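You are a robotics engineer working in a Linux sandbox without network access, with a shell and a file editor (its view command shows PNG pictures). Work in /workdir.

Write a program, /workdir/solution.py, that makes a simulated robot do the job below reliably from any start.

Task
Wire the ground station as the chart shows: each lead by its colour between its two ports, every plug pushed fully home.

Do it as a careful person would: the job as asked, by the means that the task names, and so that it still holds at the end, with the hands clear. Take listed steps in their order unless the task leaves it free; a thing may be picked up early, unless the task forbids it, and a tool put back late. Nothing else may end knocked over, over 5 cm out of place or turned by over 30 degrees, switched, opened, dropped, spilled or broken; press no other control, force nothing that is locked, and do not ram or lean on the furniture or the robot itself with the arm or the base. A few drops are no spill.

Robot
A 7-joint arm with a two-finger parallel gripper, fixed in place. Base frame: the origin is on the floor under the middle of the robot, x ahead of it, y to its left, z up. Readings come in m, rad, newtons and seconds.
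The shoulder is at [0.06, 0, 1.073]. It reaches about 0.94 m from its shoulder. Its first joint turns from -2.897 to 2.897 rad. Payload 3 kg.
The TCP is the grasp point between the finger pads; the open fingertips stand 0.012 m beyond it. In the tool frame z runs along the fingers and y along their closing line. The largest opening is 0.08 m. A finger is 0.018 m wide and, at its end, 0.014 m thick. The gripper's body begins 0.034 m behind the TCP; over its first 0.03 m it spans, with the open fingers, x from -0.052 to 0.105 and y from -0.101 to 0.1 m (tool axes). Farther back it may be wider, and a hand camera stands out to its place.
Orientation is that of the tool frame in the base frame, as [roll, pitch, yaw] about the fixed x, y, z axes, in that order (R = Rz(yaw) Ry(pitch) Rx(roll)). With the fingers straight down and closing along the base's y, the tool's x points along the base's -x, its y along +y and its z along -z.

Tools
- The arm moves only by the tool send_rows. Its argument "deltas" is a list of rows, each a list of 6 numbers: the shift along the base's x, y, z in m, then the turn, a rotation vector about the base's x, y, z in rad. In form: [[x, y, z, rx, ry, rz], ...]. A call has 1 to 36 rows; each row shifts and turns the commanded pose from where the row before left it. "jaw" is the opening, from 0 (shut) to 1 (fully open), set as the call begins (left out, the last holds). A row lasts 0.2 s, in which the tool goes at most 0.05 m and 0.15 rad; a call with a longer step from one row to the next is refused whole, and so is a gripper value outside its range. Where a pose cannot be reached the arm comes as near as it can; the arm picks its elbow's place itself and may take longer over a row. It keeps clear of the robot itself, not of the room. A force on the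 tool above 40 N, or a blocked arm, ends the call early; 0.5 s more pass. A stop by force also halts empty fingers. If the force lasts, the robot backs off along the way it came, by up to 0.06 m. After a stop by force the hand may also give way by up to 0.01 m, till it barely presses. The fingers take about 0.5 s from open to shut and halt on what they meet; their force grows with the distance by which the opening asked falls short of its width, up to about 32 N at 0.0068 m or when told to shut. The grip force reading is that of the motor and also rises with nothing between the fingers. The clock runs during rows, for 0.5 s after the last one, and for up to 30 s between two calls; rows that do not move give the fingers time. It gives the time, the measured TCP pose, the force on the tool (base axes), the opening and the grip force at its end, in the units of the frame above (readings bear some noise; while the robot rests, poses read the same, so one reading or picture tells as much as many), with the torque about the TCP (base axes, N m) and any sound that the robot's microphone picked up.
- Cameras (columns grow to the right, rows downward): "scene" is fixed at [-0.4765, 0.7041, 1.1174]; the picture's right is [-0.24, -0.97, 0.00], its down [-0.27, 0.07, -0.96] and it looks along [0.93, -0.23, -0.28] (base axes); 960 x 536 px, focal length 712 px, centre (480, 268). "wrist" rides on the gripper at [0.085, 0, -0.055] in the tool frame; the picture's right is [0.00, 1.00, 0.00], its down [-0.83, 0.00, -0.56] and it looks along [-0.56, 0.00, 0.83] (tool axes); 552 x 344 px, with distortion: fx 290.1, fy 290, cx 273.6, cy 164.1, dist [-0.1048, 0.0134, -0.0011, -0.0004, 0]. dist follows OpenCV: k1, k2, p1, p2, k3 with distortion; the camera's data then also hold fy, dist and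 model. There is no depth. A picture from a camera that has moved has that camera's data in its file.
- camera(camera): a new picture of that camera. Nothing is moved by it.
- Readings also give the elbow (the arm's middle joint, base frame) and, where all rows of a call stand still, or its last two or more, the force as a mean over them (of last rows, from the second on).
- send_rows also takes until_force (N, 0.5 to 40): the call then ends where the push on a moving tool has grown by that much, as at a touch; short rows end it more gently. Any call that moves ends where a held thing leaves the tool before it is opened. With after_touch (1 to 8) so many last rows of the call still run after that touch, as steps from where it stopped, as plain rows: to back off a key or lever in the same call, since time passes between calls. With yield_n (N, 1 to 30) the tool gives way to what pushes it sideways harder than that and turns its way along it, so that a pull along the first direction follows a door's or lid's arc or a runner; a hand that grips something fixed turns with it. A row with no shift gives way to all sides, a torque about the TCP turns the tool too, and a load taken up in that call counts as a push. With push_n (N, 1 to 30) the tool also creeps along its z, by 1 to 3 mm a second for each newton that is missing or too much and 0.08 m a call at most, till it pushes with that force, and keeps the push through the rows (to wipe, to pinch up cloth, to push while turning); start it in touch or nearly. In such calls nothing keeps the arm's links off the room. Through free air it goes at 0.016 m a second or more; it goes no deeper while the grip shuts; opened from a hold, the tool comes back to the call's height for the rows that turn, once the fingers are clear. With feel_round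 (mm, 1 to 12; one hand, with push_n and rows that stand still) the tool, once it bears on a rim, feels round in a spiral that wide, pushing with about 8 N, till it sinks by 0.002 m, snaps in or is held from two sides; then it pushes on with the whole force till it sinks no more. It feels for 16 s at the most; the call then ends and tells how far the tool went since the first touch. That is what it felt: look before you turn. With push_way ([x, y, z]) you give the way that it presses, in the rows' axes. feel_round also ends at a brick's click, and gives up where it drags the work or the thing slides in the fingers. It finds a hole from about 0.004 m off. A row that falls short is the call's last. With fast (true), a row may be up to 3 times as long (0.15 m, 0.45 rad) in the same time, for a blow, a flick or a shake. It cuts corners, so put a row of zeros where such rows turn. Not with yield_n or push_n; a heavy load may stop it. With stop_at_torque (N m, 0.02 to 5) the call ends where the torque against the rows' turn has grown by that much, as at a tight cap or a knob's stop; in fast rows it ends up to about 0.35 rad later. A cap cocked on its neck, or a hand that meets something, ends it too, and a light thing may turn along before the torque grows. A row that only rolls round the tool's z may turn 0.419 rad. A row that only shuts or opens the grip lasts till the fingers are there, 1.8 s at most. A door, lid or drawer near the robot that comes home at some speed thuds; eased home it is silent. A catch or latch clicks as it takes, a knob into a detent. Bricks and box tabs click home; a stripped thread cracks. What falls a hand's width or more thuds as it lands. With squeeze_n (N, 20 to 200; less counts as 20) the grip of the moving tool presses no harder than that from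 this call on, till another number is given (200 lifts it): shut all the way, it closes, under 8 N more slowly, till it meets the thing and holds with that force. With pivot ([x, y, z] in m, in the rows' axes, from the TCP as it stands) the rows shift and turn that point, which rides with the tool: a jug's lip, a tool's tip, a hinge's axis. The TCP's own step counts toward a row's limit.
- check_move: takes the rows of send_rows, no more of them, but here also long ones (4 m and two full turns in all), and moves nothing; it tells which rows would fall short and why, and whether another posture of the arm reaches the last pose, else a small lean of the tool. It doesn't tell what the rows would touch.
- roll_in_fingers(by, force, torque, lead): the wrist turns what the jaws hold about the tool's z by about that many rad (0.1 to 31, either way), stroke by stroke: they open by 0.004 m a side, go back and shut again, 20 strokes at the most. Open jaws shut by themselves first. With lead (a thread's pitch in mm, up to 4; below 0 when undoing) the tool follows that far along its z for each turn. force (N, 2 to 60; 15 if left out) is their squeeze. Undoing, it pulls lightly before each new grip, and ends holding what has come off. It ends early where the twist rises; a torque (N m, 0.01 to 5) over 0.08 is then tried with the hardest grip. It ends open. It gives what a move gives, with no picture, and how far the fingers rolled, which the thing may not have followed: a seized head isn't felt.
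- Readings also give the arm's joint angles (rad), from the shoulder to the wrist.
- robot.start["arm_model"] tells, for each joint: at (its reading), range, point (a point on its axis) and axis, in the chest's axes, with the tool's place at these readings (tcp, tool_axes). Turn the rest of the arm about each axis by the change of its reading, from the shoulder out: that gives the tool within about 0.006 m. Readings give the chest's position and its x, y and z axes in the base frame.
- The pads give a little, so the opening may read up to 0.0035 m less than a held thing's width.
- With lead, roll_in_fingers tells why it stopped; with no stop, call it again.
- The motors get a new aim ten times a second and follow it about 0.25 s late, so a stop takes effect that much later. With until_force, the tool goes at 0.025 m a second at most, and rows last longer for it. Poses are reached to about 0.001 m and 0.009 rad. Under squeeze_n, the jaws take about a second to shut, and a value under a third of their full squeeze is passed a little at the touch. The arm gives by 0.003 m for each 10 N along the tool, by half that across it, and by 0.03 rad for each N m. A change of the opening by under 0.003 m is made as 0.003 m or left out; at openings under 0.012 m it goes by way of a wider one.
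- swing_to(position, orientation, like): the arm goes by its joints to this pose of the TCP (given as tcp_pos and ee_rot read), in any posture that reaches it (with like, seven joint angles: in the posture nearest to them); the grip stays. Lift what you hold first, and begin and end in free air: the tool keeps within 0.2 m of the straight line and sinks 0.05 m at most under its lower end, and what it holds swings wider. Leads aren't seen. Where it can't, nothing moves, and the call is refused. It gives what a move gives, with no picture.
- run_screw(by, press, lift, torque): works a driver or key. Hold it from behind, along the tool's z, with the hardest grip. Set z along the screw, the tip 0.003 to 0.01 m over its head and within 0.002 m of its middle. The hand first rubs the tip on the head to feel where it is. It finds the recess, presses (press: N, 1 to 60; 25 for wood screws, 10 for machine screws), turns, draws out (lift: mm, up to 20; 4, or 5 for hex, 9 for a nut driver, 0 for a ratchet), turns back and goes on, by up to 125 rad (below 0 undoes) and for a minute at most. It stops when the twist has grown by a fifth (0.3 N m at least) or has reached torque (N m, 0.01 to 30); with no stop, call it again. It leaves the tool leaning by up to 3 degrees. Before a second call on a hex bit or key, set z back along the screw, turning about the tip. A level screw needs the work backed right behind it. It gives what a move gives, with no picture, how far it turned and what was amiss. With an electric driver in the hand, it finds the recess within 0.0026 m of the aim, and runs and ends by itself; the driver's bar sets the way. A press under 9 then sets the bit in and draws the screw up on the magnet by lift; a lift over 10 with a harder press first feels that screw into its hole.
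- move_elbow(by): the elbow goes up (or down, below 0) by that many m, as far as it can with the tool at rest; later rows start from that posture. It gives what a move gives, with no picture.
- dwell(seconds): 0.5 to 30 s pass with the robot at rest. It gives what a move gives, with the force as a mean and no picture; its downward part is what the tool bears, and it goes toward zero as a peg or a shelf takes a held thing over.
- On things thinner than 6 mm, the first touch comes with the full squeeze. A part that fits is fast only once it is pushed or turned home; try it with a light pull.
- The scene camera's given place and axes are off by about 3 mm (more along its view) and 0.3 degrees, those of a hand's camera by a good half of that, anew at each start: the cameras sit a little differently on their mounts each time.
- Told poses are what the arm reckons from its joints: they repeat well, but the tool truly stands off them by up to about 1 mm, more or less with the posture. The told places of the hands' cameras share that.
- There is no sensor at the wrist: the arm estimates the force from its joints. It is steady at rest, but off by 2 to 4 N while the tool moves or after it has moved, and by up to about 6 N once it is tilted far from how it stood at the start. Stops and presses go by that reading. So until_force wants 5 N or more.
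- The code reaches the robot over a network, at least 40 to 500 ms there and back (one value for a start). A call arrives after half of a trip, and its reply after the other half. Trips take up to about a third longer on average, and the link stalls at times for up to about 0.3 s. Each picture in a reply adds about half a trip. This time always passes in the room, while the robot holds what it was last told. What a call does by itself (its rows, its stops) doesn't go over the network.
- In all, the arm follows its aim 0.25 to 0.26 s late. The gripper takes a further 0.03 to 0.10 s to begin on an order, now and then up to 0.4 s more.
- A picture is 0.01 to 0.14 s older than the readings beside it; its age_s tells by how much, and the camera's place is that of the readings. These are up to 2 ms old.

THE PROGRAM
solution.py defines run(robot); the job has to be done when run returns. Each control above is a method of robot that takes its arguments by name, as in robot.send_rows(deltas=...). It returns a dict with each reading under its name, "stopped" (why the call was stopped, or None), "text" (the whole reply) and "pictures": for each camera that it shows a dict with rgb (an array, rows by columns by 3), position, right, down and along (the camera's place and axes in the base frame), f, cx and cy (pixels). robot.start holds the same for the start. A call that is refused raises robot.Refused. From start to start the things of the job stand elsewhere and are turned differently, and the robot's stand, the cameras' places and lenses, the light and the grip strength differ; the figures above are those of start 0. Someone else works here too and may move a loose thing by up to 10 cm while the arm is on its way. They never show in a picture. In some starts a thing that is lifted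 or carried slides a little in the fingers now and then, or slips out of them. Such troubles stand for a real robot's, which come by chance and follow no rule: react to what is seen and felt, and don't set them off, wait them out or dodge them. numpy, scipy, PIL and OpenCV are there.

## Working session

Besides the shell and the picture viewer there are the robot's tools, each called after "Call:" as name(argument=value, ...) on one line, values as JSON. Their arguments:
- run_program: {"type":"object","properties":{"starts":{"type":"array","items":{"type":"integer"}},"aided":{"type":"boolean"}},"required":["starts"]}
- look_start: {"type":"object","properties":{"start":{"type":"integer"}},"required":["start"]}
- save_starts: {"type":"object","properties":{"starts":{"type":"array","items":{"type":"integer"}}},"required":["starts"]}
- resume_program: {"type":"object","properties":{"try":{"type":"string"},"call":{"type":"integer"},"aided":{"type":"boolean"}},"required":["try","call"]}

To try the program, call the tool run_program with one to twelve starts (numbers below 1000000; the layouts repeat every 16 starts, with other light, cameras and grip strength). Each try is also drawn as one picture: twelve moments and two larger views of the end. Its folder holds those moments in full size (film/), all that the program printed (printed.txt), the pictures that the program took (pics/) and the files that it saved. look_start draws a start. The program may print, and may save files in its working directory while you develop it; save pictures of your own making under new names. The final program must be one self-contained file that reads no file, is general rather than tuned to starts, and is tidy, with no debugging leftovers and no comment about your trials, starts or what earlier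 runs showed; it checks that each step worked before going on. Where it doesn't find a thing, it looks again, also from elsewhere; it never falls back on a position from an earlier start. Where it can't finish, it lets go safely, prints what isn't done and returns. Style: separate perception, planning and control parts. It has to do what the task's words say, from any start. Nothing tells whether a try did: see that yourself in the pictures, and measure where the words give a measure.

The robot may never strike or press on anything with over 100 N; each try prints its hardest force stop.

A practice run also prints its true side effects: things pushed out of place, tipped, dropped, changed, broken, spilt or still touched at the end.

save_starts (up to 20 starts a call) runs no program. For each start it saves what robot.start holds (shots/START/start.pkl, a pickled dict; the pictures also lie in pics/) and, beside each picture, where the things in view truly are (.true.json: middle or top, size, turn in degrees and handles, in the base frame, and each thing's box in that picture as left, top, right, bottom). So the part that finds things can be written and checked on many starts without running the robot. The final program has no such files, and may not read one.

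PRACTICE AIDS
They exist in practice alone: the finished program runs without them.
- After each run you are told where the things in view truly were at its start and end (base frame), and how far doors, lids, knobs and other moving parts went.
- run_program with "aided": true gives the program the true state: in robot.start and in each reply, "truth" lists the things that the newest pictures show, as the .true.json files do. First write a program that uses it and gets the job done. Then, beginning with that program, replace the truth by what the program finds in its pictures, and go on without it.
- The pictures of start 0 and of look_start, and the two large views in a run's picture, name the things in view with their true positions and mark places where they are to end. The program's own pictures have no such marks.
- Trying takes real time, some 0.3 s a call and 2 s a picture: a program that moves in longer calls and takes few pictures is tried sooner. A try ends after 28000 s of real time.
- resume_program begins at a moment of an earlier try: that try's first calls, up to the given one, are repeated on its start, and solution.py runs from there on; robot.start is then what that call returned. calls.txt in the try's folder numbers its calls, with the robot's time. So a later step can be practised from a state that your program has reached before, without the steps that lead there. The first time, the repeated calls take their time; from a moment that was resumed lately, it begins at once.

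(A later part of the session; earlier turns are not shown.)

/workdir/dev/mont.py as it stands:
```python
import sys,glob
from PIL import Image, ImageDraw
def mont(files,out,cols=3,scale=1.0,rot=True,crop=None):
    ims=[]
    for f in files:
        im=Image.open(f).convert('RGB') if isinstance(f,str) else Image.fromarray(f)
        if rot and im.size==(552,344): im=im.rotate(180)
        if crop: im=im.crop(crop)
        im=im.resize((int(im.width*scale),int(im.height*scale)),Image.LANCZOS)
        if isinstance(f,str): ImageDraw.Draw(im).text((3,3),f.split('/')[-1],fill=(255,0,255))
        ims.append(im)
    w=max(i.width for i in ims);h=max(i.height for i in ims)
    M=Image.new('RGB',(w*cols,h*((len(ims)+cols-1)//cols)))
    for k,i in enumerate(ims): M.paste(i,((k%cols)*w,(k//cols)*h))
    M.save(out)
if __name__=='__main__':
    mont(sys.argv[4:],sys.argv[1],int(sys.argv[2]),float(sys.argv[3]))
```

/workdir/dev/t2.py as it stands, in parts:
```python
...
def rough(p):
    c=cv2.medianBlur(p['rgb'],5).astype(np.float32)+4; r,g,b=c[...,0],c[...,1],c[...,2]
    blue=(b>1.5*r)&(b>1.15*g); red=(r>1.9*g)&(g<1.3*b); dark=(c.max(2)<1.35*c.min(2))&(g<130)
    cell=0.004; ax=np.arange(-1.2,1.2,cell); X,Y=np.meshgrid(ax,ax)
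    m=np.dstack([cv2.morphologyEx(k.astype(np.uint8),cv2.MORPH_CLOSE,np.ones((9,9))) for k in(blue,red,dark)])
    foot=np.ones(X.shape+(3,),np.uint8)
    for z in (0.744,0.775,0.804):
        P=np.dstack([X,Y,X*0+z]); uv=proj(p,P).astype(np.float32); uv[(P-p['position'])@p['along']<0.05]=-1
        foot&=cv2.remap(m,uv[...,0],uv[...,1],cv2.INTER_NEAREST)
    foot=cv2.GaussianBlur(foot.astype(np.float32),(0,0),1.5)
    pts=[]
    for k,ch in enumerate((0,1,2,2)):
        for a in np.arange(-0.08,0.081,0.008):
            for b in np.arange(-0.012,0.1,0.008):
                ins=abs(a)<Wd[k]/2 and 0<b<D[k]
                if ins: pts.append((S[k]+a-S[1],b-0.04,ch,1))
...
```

```bash
mkdir -p /workdir/src; cd /workdir; cat > src/a_base.py <<'E'
"""Wires the ground station: reads the chart, then plugs in each lead, plug by plug.

The file has four parts: geometry, perception, planning and control.
Lengths are in metres and angles in radians, in the robot's base frame unless said otherwise.
"""
import itertools
from dataclasses import dataclass, field, replace

import cv2
import numpy as np
from scipy.optimize import least_squares
from scipy.spatial.transform import Rotation

# ======================================================================================
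# Geometry: the measures of the things, frames and cameras
# ======================================================================================

UP = np.array([0.0, 0.0, 1.0])
COLOURS = ("red", "green", "blue", "yellow", "white")


@dataclass(frozen=True)
class DeviceType:
    name: str
    shade: int      # channel in case_masks: blue, red or dark
    middle: float   # usual place along the row, from the first port
    width: float
    depth: float
    ports: tuple    # (label, offset to the right of the middle, length of the pin that it takes)


POWER_PIN, VIDEO_PIN = 0.009, 0.013
DEVICE_TYPES = (
    DeviceType("receiver", 0, 0.024, 0.108, 0.076, (("POWER", -0.024, POWER_PIN), ("OUT", 0.024, VIDEO_PIN))),
    DeviceType("hub", 1, 0.182, 0.148, 0.082,
               (("9 V", -0.046, POWER_PIN), ("5 V", 0.0, POWER_PIN), ("12 V", 0.046, POWER_PIN))),
    DeviceType("recorder", 2, 0.358, 0.148, 0.080,
               (("POWER", -0.046, POWER_PIN), ("IN", 0.0, VIDEO_PIN), ("OUT", 0.046, VIDEO_PIN))),
    DeviceType("monitor", 2, 0.528, 0.136, 0.070, (("POWER", -0.024, POWER_PIN), ("IN", 0.024, VIDEO_PIN))),
)
ROW_LENGTH = 0.552      # first port to last port
CASE_HEIGHT = 0.066
PORT_HEIGHT = 0.036
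USUAL_BENCH_Z = 0.74    # first guess only; the bench's height is measured

BODY_LENGTH, BODY_WIDTH = 0.028, 0.013      # a plug's grip
RELIEF_LENGTH = 0.011                       # the cone between grip and cord
CORD_RADIUS = 0.002


def unit(v):
    return v / np.linalg.norm(v)


def heading(yaw):
    return np.array([np.cos(yaw), np.sin(yaw), 0.0])


def wrap(angle):
    return (angle + np.pi) % (2 * np.pi) - np.pi


def turn(vector):
    return Rotation.from_rotvec(vector).as_matrix()


def tool_frame(yaw, tilt, roll=0.0):
    """Fingers down, tipped by tilt toward yaw and rolled about that heading; the camera trails behind."""
    ahead = heading(yaw)
    z = np.sin(tilt) * ahead - np.cos(tilt) * UP
    x = -np.cos(tilt) * ahead - np.sin(tilt) * UP
    return turn(roll * ahead) @ np.column_stack([x, np.cross(z, x), z])


@dataclass(frozen=True)
class Stand:
    """An upright frame on the bench: right along a face, out from it toward the robot, and up."""
    origin: np.ndarray
    yaw: float      # the heading into the face

    @property
    def ahead(self):
        return heading(self.yaw)

    @property
    def right(self):
        return np.cross(self.ahead, UP)

    @property
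    def axes(self):
        return np.column_stack([self.right, -self.ahead, UP])

    def at(self, right, out, up):
        return self.origin + np.stack(np.broadcast_arrays(right, out, up), -1) @ self.axes.T

    def local(self, points):
        return (points - self.origin) @ self.axes


@dataclass
class View:
    """A picture with its camera. The axes' columns are right, down and along."""
    rgb: np.ndarray
    position: np.ndarray
    axes: np.ndarray
    focal: np.ndarray
    centre: np.ndarray
    dist: np.ndarray
    hand: tuple = None      # (TCP, tool axes, opening) for the wrist camera

    @classmethod
    def of(cls, picture, hand=None):
        axes = np.column_stack([picture["right"], picture["down"], picture["along"]])
        return cls(np.ascontiguousarray(picture["rgb"]), np.array(picture["position"], float), axes,
                   np.array([picture["f"], picture.get("fy", picture["f"])]),
                   np.array([picture["cx"], picture["cy"]]), np.array(picture.get("dist", [0.0] * 5), float), hand)

    def corrected(self, mount):
        """The view with the camera shifted and turned on its mount by six numbers in its own axes."""
        return replace(self, position=self.position + self.axes @ mount[:3], axes=self.axes @ turn(mount[3:]))

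    def project(self, points):
        """Pixels of the points; those behind the camera or far outside its field land far off the picture."""
        p = (np.asarray(points) - self.position) @ self.axes
        depth = np.maximum(p[..., 2], 1e-4)
        x, y = p[..., 0] / depth, p[..., 1] / depth
        k1, k2, p1, p2, k3 = self.dist
        r2 = x * x + y * y
        gain = 1 + r2 * (k1 + r2 * (k2 + r2 * k3))
        bent = np.stack([x * gain + 2 * p1 * x * y + p2 * (r2 + 2 * x * x),
                         y * gain + p1 * (r2 + 2 * y * y) + 2 * p2 * x * y], -1)
        return np.clip(bent * self.focal + self.centre, -5000, 5000)

    def rays(self, pixels):
        flat = ((np.asarray(pixels, float) - self.centre) / self.focal).reshape(-1, 1, 2)
        xy = cv2.undistortPoints(flat, np.eye(3), self.dist).reshape(-1, 2)
        return (np.column_stack([xy, np.ones(len(xy))]) @ self.axes.T).reshape(np.shape(pixels)[:-1] + (3,))

    def on_level(self, pixels, z):
        rays = self.rays(pixels)
        return self.position + rays * ((z - self.position[2]) / rays[..., 2:])

    def shows(self, point, margin):
        u, v = self.project(point)
        return margin < u < self.rgb.shape[1] - margin and margin < v < self.rgb.shape[0] - margin

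    def sample(self, image, points, mode=cv2.INTER_LINEAR):
        """The image's values at a grid of points; zero outside the picture."""
        uv = self.project(points).astype(np.float32)
        return cv2.remap(image, uv[..., 0], uv[..., 1], mode)

E
cat > src/b_station.py <<'E'

# ======================================================================================
# Perception: the station
# ======================================================================================

@dataclass(frozen=True)
class Port:
    name: str
    centre: np.ndarray
    yaw: float
    pin: float


@dataclass
class Station:
    """The four devices, each as the frame at the foot of its face's middle."""
    stands: list

    @classmethod
    def in_row(cls, row):
        return cls([Stand(row.at(kind.middle, 0, 0), row.yaw) for kind in DEVICE_TYPES])

    @property
    def bench_z(self):
        return self.stands[0].origin[2]

    @property
    def ports(self):
        return [Port(f"{kind.name} {label}", stand.at(offset, 0, PORT_HEIGHT), stand.yaw, pin)
                for kind, stand in zip(DEVICE_TYPES, self.stands) for label, offset, pin in kind.ports]

    @property
    def row(self):
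        first, last = self.ports[0].centre, self.ports[-1].centre
        ahead = np.cross(UP, last - first)
        return Stand(first - PORT_HEIGHT * UP, np.arctan2(ahead[1], ahead[0]))


def case_masks(rgb):
    """Where the picture is blue, red and dark grey, with the lettering closed over."""
    smooth = cv2.medianBlur(rgb, 5).astype(np.float32) + 4
    r, g, b = np.moveaxis(smooth, 2, 0)
    masks = ((b > 1.5 * r) & (b > 1.15 * g), (r > 1.9 * g) & (g < 1.3 * b),
             (smooth.max(2) < 1.35 * smooth.min(2)) & (g < 130))
    return np.dstack([cv2.morphologyEx(m.astype(np.uint8), cv2.MORPH_CLOSE, np.ones((9, 9))) for m in masks])


def row_template():
    """Footprint samples (right, ahead, shade, weight) about the hub's middle: cases count, their rims count against."""
    samples = []
    for kind in DEVICE_TYPES:
        for right, ahead in itertools.product(np.arange(-0.08, 0.081, 0.008), np.arange(-0.012, 0.1, 0.008)):
            if abs(right) < kind.width / 2 + 0.012 and ahead < kind.depth + 0.012:
                inside = abs(right) < kind.width / 2 and 0 < ahead < kind.depth
                samples.append((kind.middle - DEVICE_TYPES[1].middle + right, ahead - 0.04, kind.shade,
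                                1.0 if inside else -0.7))
    return np.array(samples)


def find_row(view):
    """The row of devices, to a centimetre or two, from any picture that shows it; None if it isn't there."""
    cell = 0.004
    ticks = np.arange(-1.2, 1.2, cell)
    x, y = np.meshgrid(ticks, ticks)
    masks = case_masks(view.rgb)
    footprint = np.minimum.reduce([view.sample(masks, np.dstack([x, y, np.full_like(x, USUAL_BENCH_Z + h)]),
                                               cv2.INTER_NEAREST) for h in (0.004, 0.035, 0.064)])
    footprint = cv2.GaussianBlur(footprint.astype(np.float32), (0, 0), 1.5)
    right, ahead, shade, weight = row_template().T
    shift_x, shift_y = (s.reshape(-1, 1) for s in np.meshgrid(np.arange(-8, 9), np.arange(-8, 9)))
    red = cv2.blur(footprint[..., 1], (19, 19))
    best_score, best = 0.25, None
    for _ in range(3):
        j, i = np.unravel_index(red.argmax(), red.shape)
        red[max(j - 30, 0):j + 30, max(i - 30, 0):i + 30] = 0
        for yaw in np.radians(np.arange(-180, 180, 2)):
            cols = i + shift_x + np.rint((right * np.sin(yaw) + ahead * np.cos(yaw)) / cell).astype(int)
            rows = j + shift_y + np.rint((ahead * np.sin(yaw) - right * np.cos(yaw)) / cell).astype(int)
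            found = footprint[rows.clip(0, len(ticks) - 1), cols.clip(0, len(ticks) - 1), shade.astype(int)]
            scores = found @ weight / (weight > 0).sum()
            k = scores.argmax()
            if scores[k] > best_score:
                hub = np.array([ticks[i] + shift_x[k, 0] * cell, ticks[j] + shift_y[k, 0] * cell, USUAL_BENCH_Z])
                best_score, best = scores[k], Stand(Stand(hub, yaw).at(-DEVICE_TYPES[1].middle, 0.04, 0), yaw)
    return best


def ring_response(view, stand, right, reach, step):
    """How like a port's rings the face looks, within reach of a place on it; rows run downward."""
    half = int(0.009 / step)
    ticks = np.arange(-half, half + 1) * step
    radius = np.hypot(*np.meshgrid(ticks, ticks))
    rings = np.exp(-((radius - 0.00725) / 0.0009) ** 2) + 0.4 * np.exp(-((radius - 0.003) / 0.0009) ** 2)
    span = half + int(reach / step)
    across, down = np.meshgrid(np.arange(-span, span + 1) * step, np.arange(-span, span + 1) * step)
    patch = view.sample(view.rgb[..., 1].astype(np.float32), stand.at(right + across, 0, PORT_HEIGHT - down),
                        cv2.INTER_CUBIC)
    return cv2.matchTemplate(patch, rings.astype(np.float32), cv2.TM_CCOEFF_NORMED)


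def response_peak(response, step):
    """The best match as (score, shift to the right, shift upward)."""
    _, score, _, (col, row) = cv2.minMaxLoc(response)
    middle = (len(response) - 1) / 2
    return score, (col - middle) * step, (middle - row) * step


def place_devices(view, row):
    """Each device by its pattern of rings in a picture of the whole row; None if one isn't found."""
    stands, step = [], 0.0005
    for kind, stand in zip(DEVICE_TYPES, Station.in_row(row).stands):
        response = np.mean([ring_response(view, stand, offset, 0.022, step) for _, offset, _ in kind.ports], 0)
        score, right, up = response_peak(response, step)
        if score < 0.4:
            return None
        middle = view.on_level(view.project(stand.at(right, 0, PORT_HEIGHT + up)), row.origin[2] + PORT_HEIGHT)
        stands.append(Stand(middle - PORT_HEIGHT * UP, row.yaw))
    yaw = Station(stands).row.yaw
    return Station([Stand(stand.origin, yaw) for stand in stands])


def sight_rings(view, station, reach):
    """The pixel of every port's rings that the view shows whole, by the port's number."""
    sightings, step = {}, 0.0001
    hidden = cv2.dilate(finger_mask(view), np.ones((3, 3)))
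    for number, port in enumerate(station.ports):
        face = Stand(port.centre - PORT_HEIGHT * UP, port.yaw)
        corners = face.at(np.array([-0.008, 0.008, 0.008, -0.008]), 0, PORT_HEIGHT + np.array([-0.008, -0.008, 0.008, 0.008]))
        to_port = port.centre - view.position
        if (unit(to_port) @ face.ahead < 0.5 or np.linalg.norm(to_port) > 0.5
                or not all(view.shows(c, 4) for c in corners) or view.sample(hidden, corners[None]).any()):
            continue
        score, right, up = response_peak(ring_response(view, face, 0, reach, step), step)
        if score > 0.6 and max(abs(right), abs(up)) < reach - 2 * step:
            sightings[number] = view.project(face.at(right, 0, PORT_HEIGHT + up))
    return sightings


def adjust(views, station, mount, reach):
    """Fits the devices, the bench's height and the wrist camera's mount to the rings seen in raw views.

    Returns the station, the mount and how often each port was seen.
    """
    sightings = [sight_rings(view.corrected(mount), station, reach) for view in views]

    def unpack(v):
        stands = [Stand(np.array([x, y, v[6]]), yaw) for x, y, yaw in v[7:19].reshape(4, 3)]
        return Station(stands), v[:6], v[19:].reshape(-1, 3)

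    def residuals(v):
        fitted, fitted_mount, arm_errors = unpack(v)
        centres = np.array([port.centre for port in fitted.ports])
        parts = [fitted_mount[:3] / 0.002, fitted_mount[3:] / 0.004, arm_errors.ravel() / 0.0003,
                 wrap(v[9:19:3] - fitted.row.yaw) / 0.03]
        for view, seen, error in zip(views, sightings, arm_errors):
            if seen:
                pixels = view.corrected(fitted_mount).project(centres[list(seen)] - error)
                parts.append((pixels - np.array(list(seen.values()))).ravel() / 0.2)
        return np.concatenate(parts)

    first = np.concatenate([mount, [station.bench_z]] + [[*s.origin[:2], s.yaw] for s in station.stands]
                           + [np.zeros(3 * len(views))])
    fit = least_squares(residuals, first, loss="soft_l1", f_scale=2.0, x_scale=0.001, max_nfev=30)
    fitted, fitted_mount, _ = unpack(fit.x)
    return fitted, fitted_mount, [sum(n in seen for seen in sightings) for n in range(len(station.ports))]


def finger_mask(view):
    """Where the fingers stand in a wrist picture."""
    mask = np.zeros(view.rgb.shape[:2], np.uint8)
    if view.hand is None:
        return mask
    tcp, axes, opening = view.hand
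    sections = ((0.0125, -0.0003, 0.0145), (-0.008, -0.0003, 0.0165), (-0.009, 0.007, 0.018), (-0.040, 0.018, 0.042))
    for side, pair in itertools.product((-1, 1), zip(sections, sections[1:])):
        corners = np.array([(x, side * (opening / 2 + y), z)
                            for z, inner, outer in pair for y in (inner, outer) for x in (-0.0105, 0.0105)])
        cv2.fillConvexPoly(mask, cv2.convexHull(np.rint(view.project(tcp + corners @ axes.T)).astype(np.int32)), 1)
    return mask

E
cat > src/f_arm.py <<'E'

# ======================================================================================
# Control: the arm
# ======================================================================================

class Arm:
    """The robot's controls, with the commanded pose kept track of and the wrist camera's mount applied."""

    def __init__(self, robot):
        self.robot = robot
        self.reading = robot.start
        self.aim = (self.position, self.axes)
        self.mount = np.zeros(6)

    @property
    def position(self):
        return np.array(self.reading["tcp_pos"])

    @property
    def axes(self):
        return Rotation.from_euler("xyz", self.reading["ee_rot"]).as_matrix()

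    @property
    def opening(self):
        return self.reading["gripper_width"]

    @property
    def force(self):
        return np.array(self.reading.get("mean force", self.reading["contact_force"]))

    def send(self, rows, **options):
        """Sends rows; says whether they all ran. After a stop the aim is where the tool stands."""
        self.reading = self.robot.send_rows(deltas=[[float(v) for v in row] for row in rows], **options)
        if self.reading["stopped"]:
            self.aim = (self.position, self.axes)
            return False
        position, axes = self.aim
        for row in rows:
            position, axes = position + row[:3], turn(row[3:]) @ axes
        self.aim = (position, axes)
        return True

    def rows_through(self, poses, step):
        rows, (position, axes) = [], self.aim
        for next_position, next_axes in poses:
            change = np.concatenate([next_position - position, Rotation.from_matrix(next_axes @ axes.T).as_rotvec()])
            count = int(max(1, np.ceil(np.linalg.norm(change[:3]) / step), np.ceil(np.linalg.norm(change[3:]) / 0.14)))
            rows += [change / count] * count
            position, axes = next_position, next_axes
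        return rows

    def move(self, *poses, step=0.04, **options):
        """Goes through the (position, axes) poses in straight lines; says whether it got there without a stop."""
        rows = self.rows_through(poses, step)
        return all(self.send(rows[k:k + 36], **options) for k in range(0, len(rows), 36))

    def raw_look(self):
        picture = self.robot.camera(camera="wrist")["pictures"]["wrist"]
        return View.of(picture, (self.position, self.axes, self.opening))

    def look(self):
        return self.raw_look().corrected(self.mount)

E
cat > dev/collect.py <<'E'
def run(robot):
    import pickle
    arm=Arm(robot); out={}
    row=find_row(View.of(robot.start['pictures']['scene']))
    def go(r,o,h,dy,t,row):
        ok=arm.move((row.at(r,o,h),tool_frame(row.yaw+dy,t)))
        print(r,o,h,dy,t,ok,arm.reading['stopped'],((arm.position-arm.aim[0])*1e3).round(1),Rotation.from_matrix(arm.axes@arm.aim[1].T).as_rotvec().round(3),arm.reading['joint angles'])
        return arm.raw_look()
    v=[go(0.276,0.2,0.25,0,0.35,row)]
    st=place_devices(v[0],row); row=st.row
    out['chart']=go(0.24,0.15,0.33,0,0.7,row)
    for a in [(0.10,0.12,0.13,0.6,0.6),(0.024,0.08,0.085,0,0.15),(0.12,0.07,0.15,-0.5,-0.1),(0.182,0.08,0.085,0,0.15),(0.358,0.08,0.085,0,0.15),(0.43,0.07,0.15,0.6,-0.1),(0.528,0.08,0.085,0,0.15),(0.42,0.12,0.13,-0.6,0.6)]:
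        v.append(go(*a,row))
    m=np.zeros(6); st0=st
    for reach in (0.008,0.003):
        st,m,n=adjust(v,st,m,reach)
        print('mount',(m*1e3).round(1),'z',round(st.bench_z,4),n,[round(np.degrees(s.yaw),1) for s in st.stands],[ (st.row.local(s.origin)[:2]*1e3).round(1).tolist() for s in st.stands],arm.reading['time_s'])
    row=st.row; arm.mount=m
    out['survey']=[go(r,0.1,0.2,0,-0.2,row) for r in (0.52,0.28,0.04)]
    out['truth']=robot.camera(camera='wrist').get('truth')
    for k in range(2):
        arm.reading=robot.dwell(seconds=0.5); print('dwell',((arm.position-arm.aim[0])*1e3).round(1),Rotation.from_matrix(arm.axes@arm.aim[1].T).as_rotvec().round(3))
    for k in range(3):
        arm.send([np.r_[row.at(0.04,0.1,0.2)-arm.position,0,0,0]]); print('corr',((arm.position-row.at(0.04,0.1,0.2))*1e3).round(1))
    pickle.dump(dict(cal=[x.__dict__ for x in v],chart=out['chart'].__dict__,survey=[x.__dict__ for x in out['survey']],mount=m,stands=[(s.origin,s.yaw) for s in st.stands],stands0=[(s.origin,s.yaw) for s in st0.stands]),open('data.pkl','wb'))
E
cat src/a_base.py src/b_station.py src/f_arm.py dev/collect.py > solution.py
```

```text
(no output)
```

Call:
run_program(starts=[0,5], aided=true)

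```text
start 0: the program ran to its end; ended at 36 s after 32 calls; force stops 0; side effects: none; picture: runs/006_start0/film.png
truly, at the start (base frame, m): red lead middle [0.127, 0.741, 0.743]; red plug middle [0.238, 0.794, 0.746], turned -78.0 degrees; red plug middle [0.25, 0.736, 0.746], turned -78.0 degrees; white lead middle [0.247, 0.607, 0.743]; white plug middle [0.339, 0.693, 0.746], turned -61.0 degrees; white plug middle [0.368, 0.64, 0.746], turned -61.0 degrees; green lead middle [0.322, 0.484, 0.743]; green plug middle [0.412, 0.568, 0.746], turned -61.0 degrees; green plug middle [0.441, 0.516, 0.746], turned -61.0 degrees; yellow lead middle [0.313, 0.341, 0.741]; yellow plug middle [0.37, 0.452, 0.746], turned -41.0 degrees; yellow plug middle [0.415, 0.413, 0.746], turned -41.0 degrees; blue lead middle [0.53, 0.271, 0.743]; blue plug middle [0.614, 0.362, 0.746], turned -57.0 degrees; blue plug middle [0.646, 0.311, 0.746], turned -57.0 degrees
truly, at the end (base frame, m): red lead middle [0.127, 0.741, 0.743]; red plug middle [0.238, 0.794, 0.746], turned -78.0 degrees; red plug middle [0.25, 0.736, 0.746], turned -78.0 degrees; white lead middle [0.247, 0.607, 0.743]; white plug middle [0.339, 0.693, 0.746], turned -61.0 degrees; white plug middle [0.368, 0.64, 0.746], turned -61.0 degrees; green lead middle [0.322, 0.484, 0.743]; green plug middle [0.412, 0.568, 0.746], turned -61.0 degrees; green plug middle [0.441, 0.516, 0.746], turned -61.0 degrees; yellow lead middle [0.313, 0.341, 0.741]; yellow plug middle [0.37, 0.452, 0.746], turned -41.0 degrees; yellow plug middle [0.415, 0.413, 0.746], turned -41.0 degrees; blue lead middle [0.53, 0.271, 0.743]; blue plug middle [0.614, 0.362, 0.746], turned -57.0 degrees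; blue plug middle [0.646, 0.311, 0.746], turned -57.0 degrees; wiring chart middle [0.647, 0.799, 0.963], turned -44.0 degrees
0.276 0.2 0.25 0 0.35 True None [-0.8 -0.4 -0.6] [-0.005  0.    -0.   ] [0.545, -0.003, 0.428, 2.423, -0.157, 0.387, 0.309]
0.24 0.15 0.33 0 0.7 True None [ 0.2 -0.9 -0.1] [-0.002  0.005 -0.003] [0.513, -0.019, 0.457, 2.334, -0.67, 0.176, 0.813]
0.1 0.12 0.13 0.6 0.6 True None [ 0.4 -0.4 -0.3] [-0.001  0.001 -0.004] [0.67, 0.667, 0.428, 1.96, -1.148, 0.017, 0.702]
0.024 0.08 0.085 0 0.15 True None [ 1.  -0.2  0.4] [ 0.001  0.004 -0.   ] [0.902, 0.953, 0.515, 1.408, -0.668, 0.815, 0.866]
0.12 0.07 0.15 -0.5 -0.1 True None [ 0.8 -0.7 -0.1] [0.003 0.004 0.001] [0.738, 0.843, 0.553, 1.391, -0.367, 1.087, 1.04]
0.182 0.08 0.085 0 0.15 True None [ 0.3  0.1 -0.1] [-0.004  0.003  0.002] [0.607, 0.787, 0.529, 1.73, -0.674, 0.658, 0.716]
0.358 0.08 0.085 0 0.15 True None [-0.1 -0.   0.4] [0.001 0.001 0.001] [0.312, 0.712, 0.524, 1.873, -0.63, 0.56, 0.44]
0.43 0.07 0.15 0.6 -0.1 True None [ 0.8 -1.5 -0.5] [0.005 0.003 0.006] [0.157, 0.75, 0.698, 1.625, -0.592, 1.066, -0.332]
0.528 0.08 0.085 0 0.15 True None [ 0.4 -0.2  0. ] [0.003 0.003 0.002] [0.054, 0.756, 0.538, 1.805, -0.572, 0.586, 0.12]
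0.42 0.12 0.13 -0.6 0.6 True None [ 1.2 -1.2 -0.3] [-0.001  0.001 -0.002] [0.826, 0.436, -0.162, 2.124, -1.328, 0.218, 1.778]
mount [-0.1  1.5 -0.9 -4.6  1.   1.6] z 0.74 [4, 5, 4, 6, 4, 2, 6, 5, 5, 4] [np.float64(45.0), np.float64(44.9), np.float64(44.9), np.float64(44.9)] [[24.0, -0.0], [182.2, 0.0], [358.2, 0.1], [528.3, -0.0]] 20.2
mount [-0.2  1.5 -1.  -4.9  1.2  1.7] z 0.7401 [4, 4, 4, 6, 3, 2, 6, 4, 5, 4] [np.float64(44.9), np.float64(44.9), np.float64(44.9), np.float64(44.9)] [[24.0, 0.0], [182.1, 0.0], [358.2, 0.1], [528.2, -0.0]] 20.2
0.52 0.1 0.2 0 -0.2 True None [ 0.  -0.9  0.4] [-0.003  0.    -0.   ] [0.239, 0.62, 0.44, 1.548, -0.298, 1.243, -0.024]
0.28 0.1 0.2 0 -0.2 True None [ 1.6 -1.8 -0. ] [-0.003  0.    -0.   ] [0.497, 0.632, 0.55, 1.571, -0.291, 1.234, 0.333]
0.04 0.1 0.2 0 -0.2 True None [ 1.5 -1.6 -0.5] [-0.004 -0.001  0.   ] [0.939, 0.923, 0.543, 1.075, -0.328, 1.417, 0.625]
dwell [ 2.  -1.8 -0.3] [-0.003  0.    -0.   ]
dwell [ 2.  -1.8 -0.3] [-0.003  0.    -0.   ]
corr [-1.1  0.7 -0.4]
corr [0.1 0.4 1.1]
corr [ 0.1 -0.4 -0. ]

start 5: the program ran to its end; ended at 37 s after 32 calls; force stops 0; side effects: none; picture: runs/006_start5/film.png
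truly, at the start (base frame, m): red lead middle [0.211, 0.582, 0.743]; red plug middle [0.279, 0.686, 0.746], turned -47.0 degrees; red plug middle [0.319, 0.641, 0.746], turned -47.0 degrees; white lead middle [0.222, 0.477, 0.743]; white plug middle [0.336, 0.531, 0.746], turned -79.0 degrees; white plug middle [0.348, 0.472, 0.746], turned -79.0 degrees; green lead middle [0.366, 0.386, 0.744]; green plug middle [0.406, 0.506, 0.746], turned -31.0 degrees; green plug middle [0.457, 0.466, 0.747], turned -37.0 degrees; yellow lead middle [0.407, 0.371, 0.743]; yellow plug middle [0.505, 0.45, 0.746], turned -65.0 degrees; yellow plug middle [0.528, 0.395, 0.746], turned -60.0 degrees; blue lead middle [0.554, 0.143, 0.743]; blue plug middle [0.559, 0.266, 0.746], turned -16.0 degrees; blue plug middle [0.617, 0.249, 0.746], turned -16.0 degrees
truly, at the end (base frame, m): red lead middle [0.211, 0.582, 0.743]; red plug middle [0.279, 0.686, 0.746], turned -47.0 degrees; red plug middle [0.319, 0.641, 0.746], turned -47.0 degrees; white lead middle [0.222, 0.477, 0.743]; white plug middle [0.336, 0.531, 0.746], turned -79.0 degrees; white plug middle [0.348, 0.472, 0.746], turned -79.0 degrees; green lead middle [0.366, 0.386, 0.744]; green plug middle [0.406, 0.506, 0.746], turned -31.0 degrees; green plug middle [0.457, 0.466, 0.747], turned -37.0 degrees; yellow lead middle [0.407, 0.371, 0.743]; yellow plug middle [0.505, 0.45, 0.746], turned -65.0 degrees; yellow plug middle [0.528, 0.395, 0.746], turned -60.0 degrees; blue lead middle [0.554, 0.143, 0.743]; blue plug middle [0.559, 0.266, 0.746], turned -16.0 degrees; blue plug middle [0.617, 0.249, 0.746], turned -16.0 degrees; wiring chart middle [0.645, 0.734, 0.963], turned -46.0 degrees
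0.276 0.2 0.25 0 0.35 True None [0.2 0.2 0.4] [0.    0.    0.004] [0.81, -0.169, 0.101, 2.62, -0.058, 0.344, 0.157]
0.24 0.15 0.33 0 0.7 True None [-0.1  0.3  0.4] [ 0.002  0.    -0.003] [0.581, -0.176, 0.333, 2.536, -0.44, 0.086, 0.572]
0.1 0.12 0.13 0.6 0.6 True None [ 1.5  0.2 -0.1] [-0.004 -0.003  0.002] [0.791, 0.527, 0.195, 2.122, -1.285, -0.155, 0.866]
0.024 0.08 0.085 0 0.15 True None [0.9 0.1 0.3] [-0.004  0.006 -0.004] [0.803, 0.789, 0.517, 1.712, -0.682, 0.686, 0.909]
0.12 0.07 0.15 -0.5 -0.1 True None [-0.8  0.7  0.3] [0.003 0.002 0.003] [0.592, 0.677, 0.604, 1.698, -0.356, 0.96, 1.03]
0.182 0.08 0.085 0 0.15 True None [ 0.9  0.3 -0.4] [-0.002  0.003  0.003] [0.511, 0.656, 0.524, 1.963, -0.679, 0.539, 0.709]
0.358 0.08 0.085 0 0.15 True None [0.3 0.3 0.3] [-0.001  0.003  0.002] [0.182, 0.62, 0.548, 2.047, -0.641, 0.482, 0.394]
0.43 0.07 0.15 0.6 -0.1 True None [-0.3  0.   0.4] [-0.002  0.006  0.001] [0.024, 0.637, 0.714, 1.808, -0.565, 0.99, -0.382]
0.528 0.08 0.085 0 0.15 True None [-0.   0.2  0.2] [0.    0.005 0.002] [-0.075, 0.686, 0.557, 1.937, -0.571, 0.529, 0.051]
0.42 0.12 0.13 -0.6 0.6 True None [0.3 0.1 0.8] [ 0.001 -0.001  0.002] [0.981, 0.389, -0.436, 2.227, -1.508, 0.075, 1.918]
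mount [ 2.3 -0.2  1.8 -2.7 -2.  -1.9] z 0.7407 [4, 4, 4, 6, 4, 4, 4, 3, 5, 4] [np.float64(45.1), np.float64(45.1), np.float64(45.0), np.float64(45.1)] [[24.0, -0.0], [182.2, 0.1], [358.3, 0.1], [528.4, 0.0]] 22.4
mount [ 2.3 -0.2  1.8 -2.6 -1.8 -1.9] z 0.7407 [3, 4, 4, 6, 4, 3, 4, 3, 5, 4] [np.float64(45.1), np.float64(45.1), np.float64(45.1), np.float64(45.1)] [[24.0, 0.0], [182.2, 0.1], [358.3, 0.0], [528.4, 0.0]] 22.4
0.52 0.1 0.2 0 -0.2 True None [ 0.7  0.1 -0.1] [ 0.005 -0.002  0.003] [0.187, 0.489, 0.365, 1.735, -0.239, 1.15, -0.143]
0.28 0.1 0.2 0 -0.2 True None [ 0.6 -0.7 -0.5] [-0.003  0.001 -0.001] [0.442, 0.443, 0.485, 1.834, -0.199, 1.124, 0.227]
0.04 0.1 0.2 0 -0.2 True None [ 1.8 -0.7 -0.2] [-0.004  0.002 -0.001] [0.805, 0.66, 0.538, 1.525, -0.241, 1.225, 0.593]
dwell [ 1.3 -0.7 -0.3] [0.    0.003 0.   ]
dwell [ 1.3 -0.7 -0.3] [0.    0.003 0.   ]
corr [-0.3 -0.2 -0.3]
corr [0.2 0.  0.2]
corr [0.4 0.1 0.2]
```

```bash
cd /workdir; cat > dev/load.py <<'E'
import sys,pickle,json,glob,os
sys.path.insert(0,'/workdir/dev')
from mont import mont
def code(*parts):
    g={'__name__':'__main__'}
    exec(compile(''.join(open(f).read() for f in sorted(glob.glob('/workdir/src/*.py'))),'solution','exec'),g); return g
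globals().update({k:v for k,v in code().items() if not k.startswith('__')})
def data(run):
    d=pickle.load(open(f'/workdir/runs/{run}/data.pkl','rb')); m=d['mount']
    return dict(st=Station([Stand(*s) for s in d['stands']]),mount=m,cal=[View(**v).corrected(m) for v in d['cal']],chart=View(**d['chart']).corrected(m),survey=[View(**v).corrected(m) for v in d['survey']])
def outline(rgb,mask,col=(255,0,255)):
    im=rgb.copy(); im[(mask>0)&(cv2.erode(mask.astype(np.uint8),np.ones((3,3)))==0)]=col; return im
E
python3 - <<'E'
import sys; sys.path.insert(0,'dev')
from load import *
ims=[]
for r in ('006_start0','006_start5'):
    d=data(r); ims+=[d['chart'].rgb]+[outline(v.rgb,finger_mask(v)) for v in d['survey'][1:]]
mont(ims,'/tmp/a.png',3,1.0)
E
```

```text
(no output)
```

View /tmp/a.png

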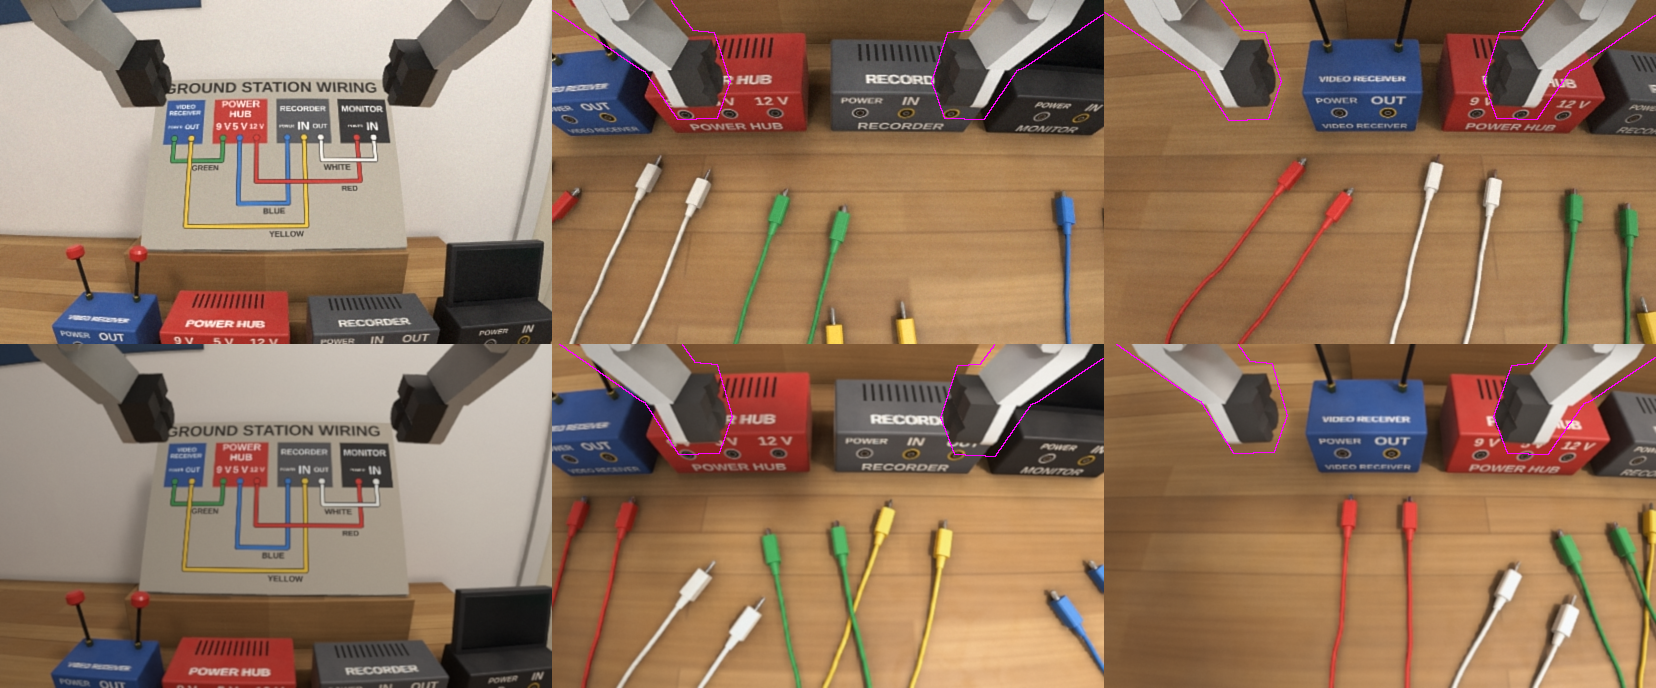

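Call:
save_starts(starts=[16,17,18,19,20,21,22,23,24,25,26,27,28,29,30,31,34,39,42,46])

```text
shots/16: start.pkl, pics/000_scene.true.json, pics/000_wrist.true.json
shots/17: start.pkl, pics/000_scene.true.json, pics/000_wrist.true.json
shots/18: start.pkl, pics/000_scene.true.json, pics/000_wrist.true.json
shots/19: start.pkl, pics/000_scene.true.json, pics/000_wrist.true.json
shots/20: start.pkl, pics/000_scene.true.json, pics/000_wrist.true.json
shots/21: start.pkl, pics/000_scene.true.json, pics/000_wrist.true.json
shots/22: start.pkl, pics/000_scene.true.json, pics/000_wrist.true.json
shots/23: start.pkl, pics/000_scene.true.json, pics/000_wrist.true.json
shots/24: start.pkl, pics/000_scene.true.json, pics/000_wrist.true.json
shots/25: start.pkl, pics/000_scene.true.json, pics/000_wrist.true.json
shots/26: start.pkl, pics/000_scene.true.json, pics/000_wrist.true.json
shots/27: start.pkl, pics/000_scene.true.json, pics/000_wrist.true.json
shots/28: start.pkl, pics/000_scene.true.json, pics/000_wrist.true.json
shots/29: start.pkl, pics/000_scene.true.json, pics/000_wrist.true.json
shots/30: start.pkl, pics/000_scene.true.json, pics/000_wrist.true.json
shots/31: start.pkl, pics/000_scene.true.json, pics/000_wrist.true.json
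shots/34: start.pkl, pics/000_scene.true.json, pics/000_wrist.true.json
shots/39: start.pkl, pics/000_scene.true.json, pics/000_wrist.true.json
shots/42: start.pkl, pics/000_scene.true.json, pics/000_wrist.true.json
shots/46: start.pkl, pics/000_scene.true.json, pics/000_wrist.true.json
```

```bash
cd /workdir; cat > dev/t3.py <<'E'
import sys; sys.path.insert(0,'dev')
from load import *
import cv2
R=np.load('dev/rough.npy'); res={c:[] for c in COLOURS}; woods=[]; WP=[]
def chroma(rgb):
    L=np.log(rgb.astype(np.float32)+6); return np.stack([L[...,0]-L[...,1],L[...,1]-L[...,2],L.mean(-1)],-1)
for s in sorted(map(int,os.listdir('shots'))):
    d=pickle.load(open(f'shots/{s}/start.pkl','rb'))
    v=View.of(d['pictures']['wrist'],(np.array(d['tcp_pos']),Rotation.from_euler('xyz',d['ee_rot']).as_matrix(),0.08))
    q=R[s%16]; row=Stand(np.r_[q[:2],0.74],q[2])
    a,b=np.meshgrid(np.arange(-0.1,0.6,0.002),np.arange(0.02,0.25,0.002))
    P=row.at(a,b,0); ok=v.sample(1-finger_mask(v),P,0)>0
    if ok.sum()<2000: continue
    C=chroma(v.rgb); W=v.sample(C,P,0)[ok]; w=np.median(W,0); woods.append(np.r_[w,np.median(v.sample(v.rgb,P,0)[ok],0)]); WP.append(W-w)
    for t in json.load(open(f'shots/{s}/pics/000_wrist.true.json'))['things']:
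        if 'plug' in t['name'] and v.shows(t['centre'],5):
            u=np.rint(v.project(t['centre'])).astype(int)
            if finger_mask(v)[u[1],u[0]]: continue
            res[t['name'].split()[0]].append(np.median(C[u[1]-1:u[1]+2,u[0]-1:u[0]+2].reshape(-1,3),0)-w)
np.set_printoptions(precision=2,suppress=True)
print(len(woods)); print(np.percentile(woods,[0,10,50,90,100],axis=0))
for c in COLOURS: print(c,len(res[c])); print(np.percentile(res[c],[2,20,50,80,98],axis=0).T)
W=np.vstack(WP); W=W[(abs(W[:,0])<0.2)&(abs(W[:,1])<0.3)]; print(np.percentile(W,[2,20,50,80,98],axis=0).T)
E
python3 dev/t3.py
```

```text
36
[[  0.13   0.32   4.57 126.    95.    61.  ]
 [  0.2    0.33   4.69 143.5  107.    71.5 ]
 [  0.24   0.37   4.82 160.5  124.    81.  ]
 [  0.29   0.43   4.99 185.5  146.   102.5 ]
 [  0.34   0.46   5.35 254.   222.   153.  ]]
red 38
[[ 0.6   0.83  0.88  0.93  1.06]
 [-0.32 -0.3  -0.29 -0.27 -0.16]
 [-0.61 -0.28 -0.2  -0.15 -0.1 ]]
green 62
[[-1.12 -1.07 -1.   -0.96 -0.81]
 [ 0.05  0.13  0.16  0.18  0.22]
 [-0.57 -0.3  -0.2  -0.15 -0.1 ]]
blue 64
[[-0.97 -0.87 -0.82 -0.78 -0.66]
 [-0.9  -0.87 -0.84 -0.81 -0.55]
 [-0.9  -0.3  -0.05  0.04  0.17]]
yellow 69
[[-0.16 -0.08 -0.06 -0.03  0.03]
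 [ 0.38  0.6   0.67  0.78  1.12]
 [-0.48 -0.04  0.14  0.22  0.29]]
white 45
[[-0.26 -0.25 -0.24 -0.22 -0.13]
 [-0.38 -0.35 -0.34 -0.33 -0.3 ]
 [ 0.21  0.62  0.66  0.69  0.79]]
[[-0.12 -0.02  0.    0.02  0.06]
 [-0.17 -0.02  0.    0.02  0.07]
 [-0.31 -0.09  0.    0.1   0.23]]
```

```bash
cd /workdir; cat > dev/t4.py <<'E'
import sys; sys.path.insert(0,'dev')
from load import *
import cv2
d=data('006_start5'); st=d['st']
sd=pickle.load(open('shots/5/start.pkl','rb')); sc=View.of(sd['pictures']['scene'])
def box(im,v,fn,lo,hi,k,col=(0,255,0)):
    C=np.array(list(itertools.product(*zip(lo,hi)))); uv=(v.project(fn(C))+0.5)*k
    for i in range(8):
        for b in (1,2,4):
            if not i&b: cv2.line(im,tuple(uv[i].astype(int).tolist()),tuple(uv[i|b].astype(int).tolist()),col,1)
def draw(v,k):
    im=cv2.resize(v.rgb,None,fx=k,fy=k,interpolation=cv2.INTER_CUBIC)
    for kind,s in zip(DEVICE_TYPES,st.stands):
        fn=lambda C:s.at(*C.T)
        box(im,v,fn,(-kind.width/2,-kind.depth,0),(kind.width/2,0,CASE_HEIGHT),k)
        if kind.name=='monitor': box(im,v,fn,(-0.068,-0.08,0.066),(0.068,-0.035,0.16),k,(255,0,255))
        if kind.name=='receiver': box(im,v,fn,(-0.07,-0.075,0.066),(0.07,-0.04,0.155),k,(255,0,255))
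    return im
A=draw(sc,3)[150*3:470*3,500*3:820*3]
B=draw(d['survey'][0],2)[::-1,::-1][:400,200:1000]; C=draw(d['chart'],2)[::-1,::-1][420:,:400]; D=draw(d['chart'],2)[::-1,::-1][420:,704:]
sd=pickle.load(open('shots/14/start.pkl','rb')); ims=[]
for s,crop in ((3,(290,0,490,170)),(6,(150,0,350,170))):
    sd=pickle.load(open(f'shots/{s}/start.pkl','rb')); v=View.of(sd['pictures']['scene']); p=np.array(sd['tcp_pos']); R=Rotation.from_euler('xyz',sd['ee_rot']).as_matrix()
    im=cv2.resize(v.rgb,None,fx=2,fy=2,interpolation=cv2.INTER_CUBIC); fn=lambda C:p+C@R.T
    for lo,hi in (((-0.025,-0.102,-0.1),(0.025,0.102,-0.034)),((-0.053,-0.016,-0.085),(-0.025,0.016,-0.034)),((0.065,-0.016,-0.08),(0.106,0.016,-0.034))): box(im,v,fn,lo,hi,2,(255,0,0))
    ims.append(im[crop[1]*2:crop[3]*2,crop[0]*2:crop[2]*2])
Rr=np.vstack([B,np.hstack([C,D]),np.hstack(ims)])
cv2.imwrite('/tmp/a.png',np.hstack([A,Rr[:960]])[...,::-1])
E
python3 dev/t4.py
```

```text
(no output)
```

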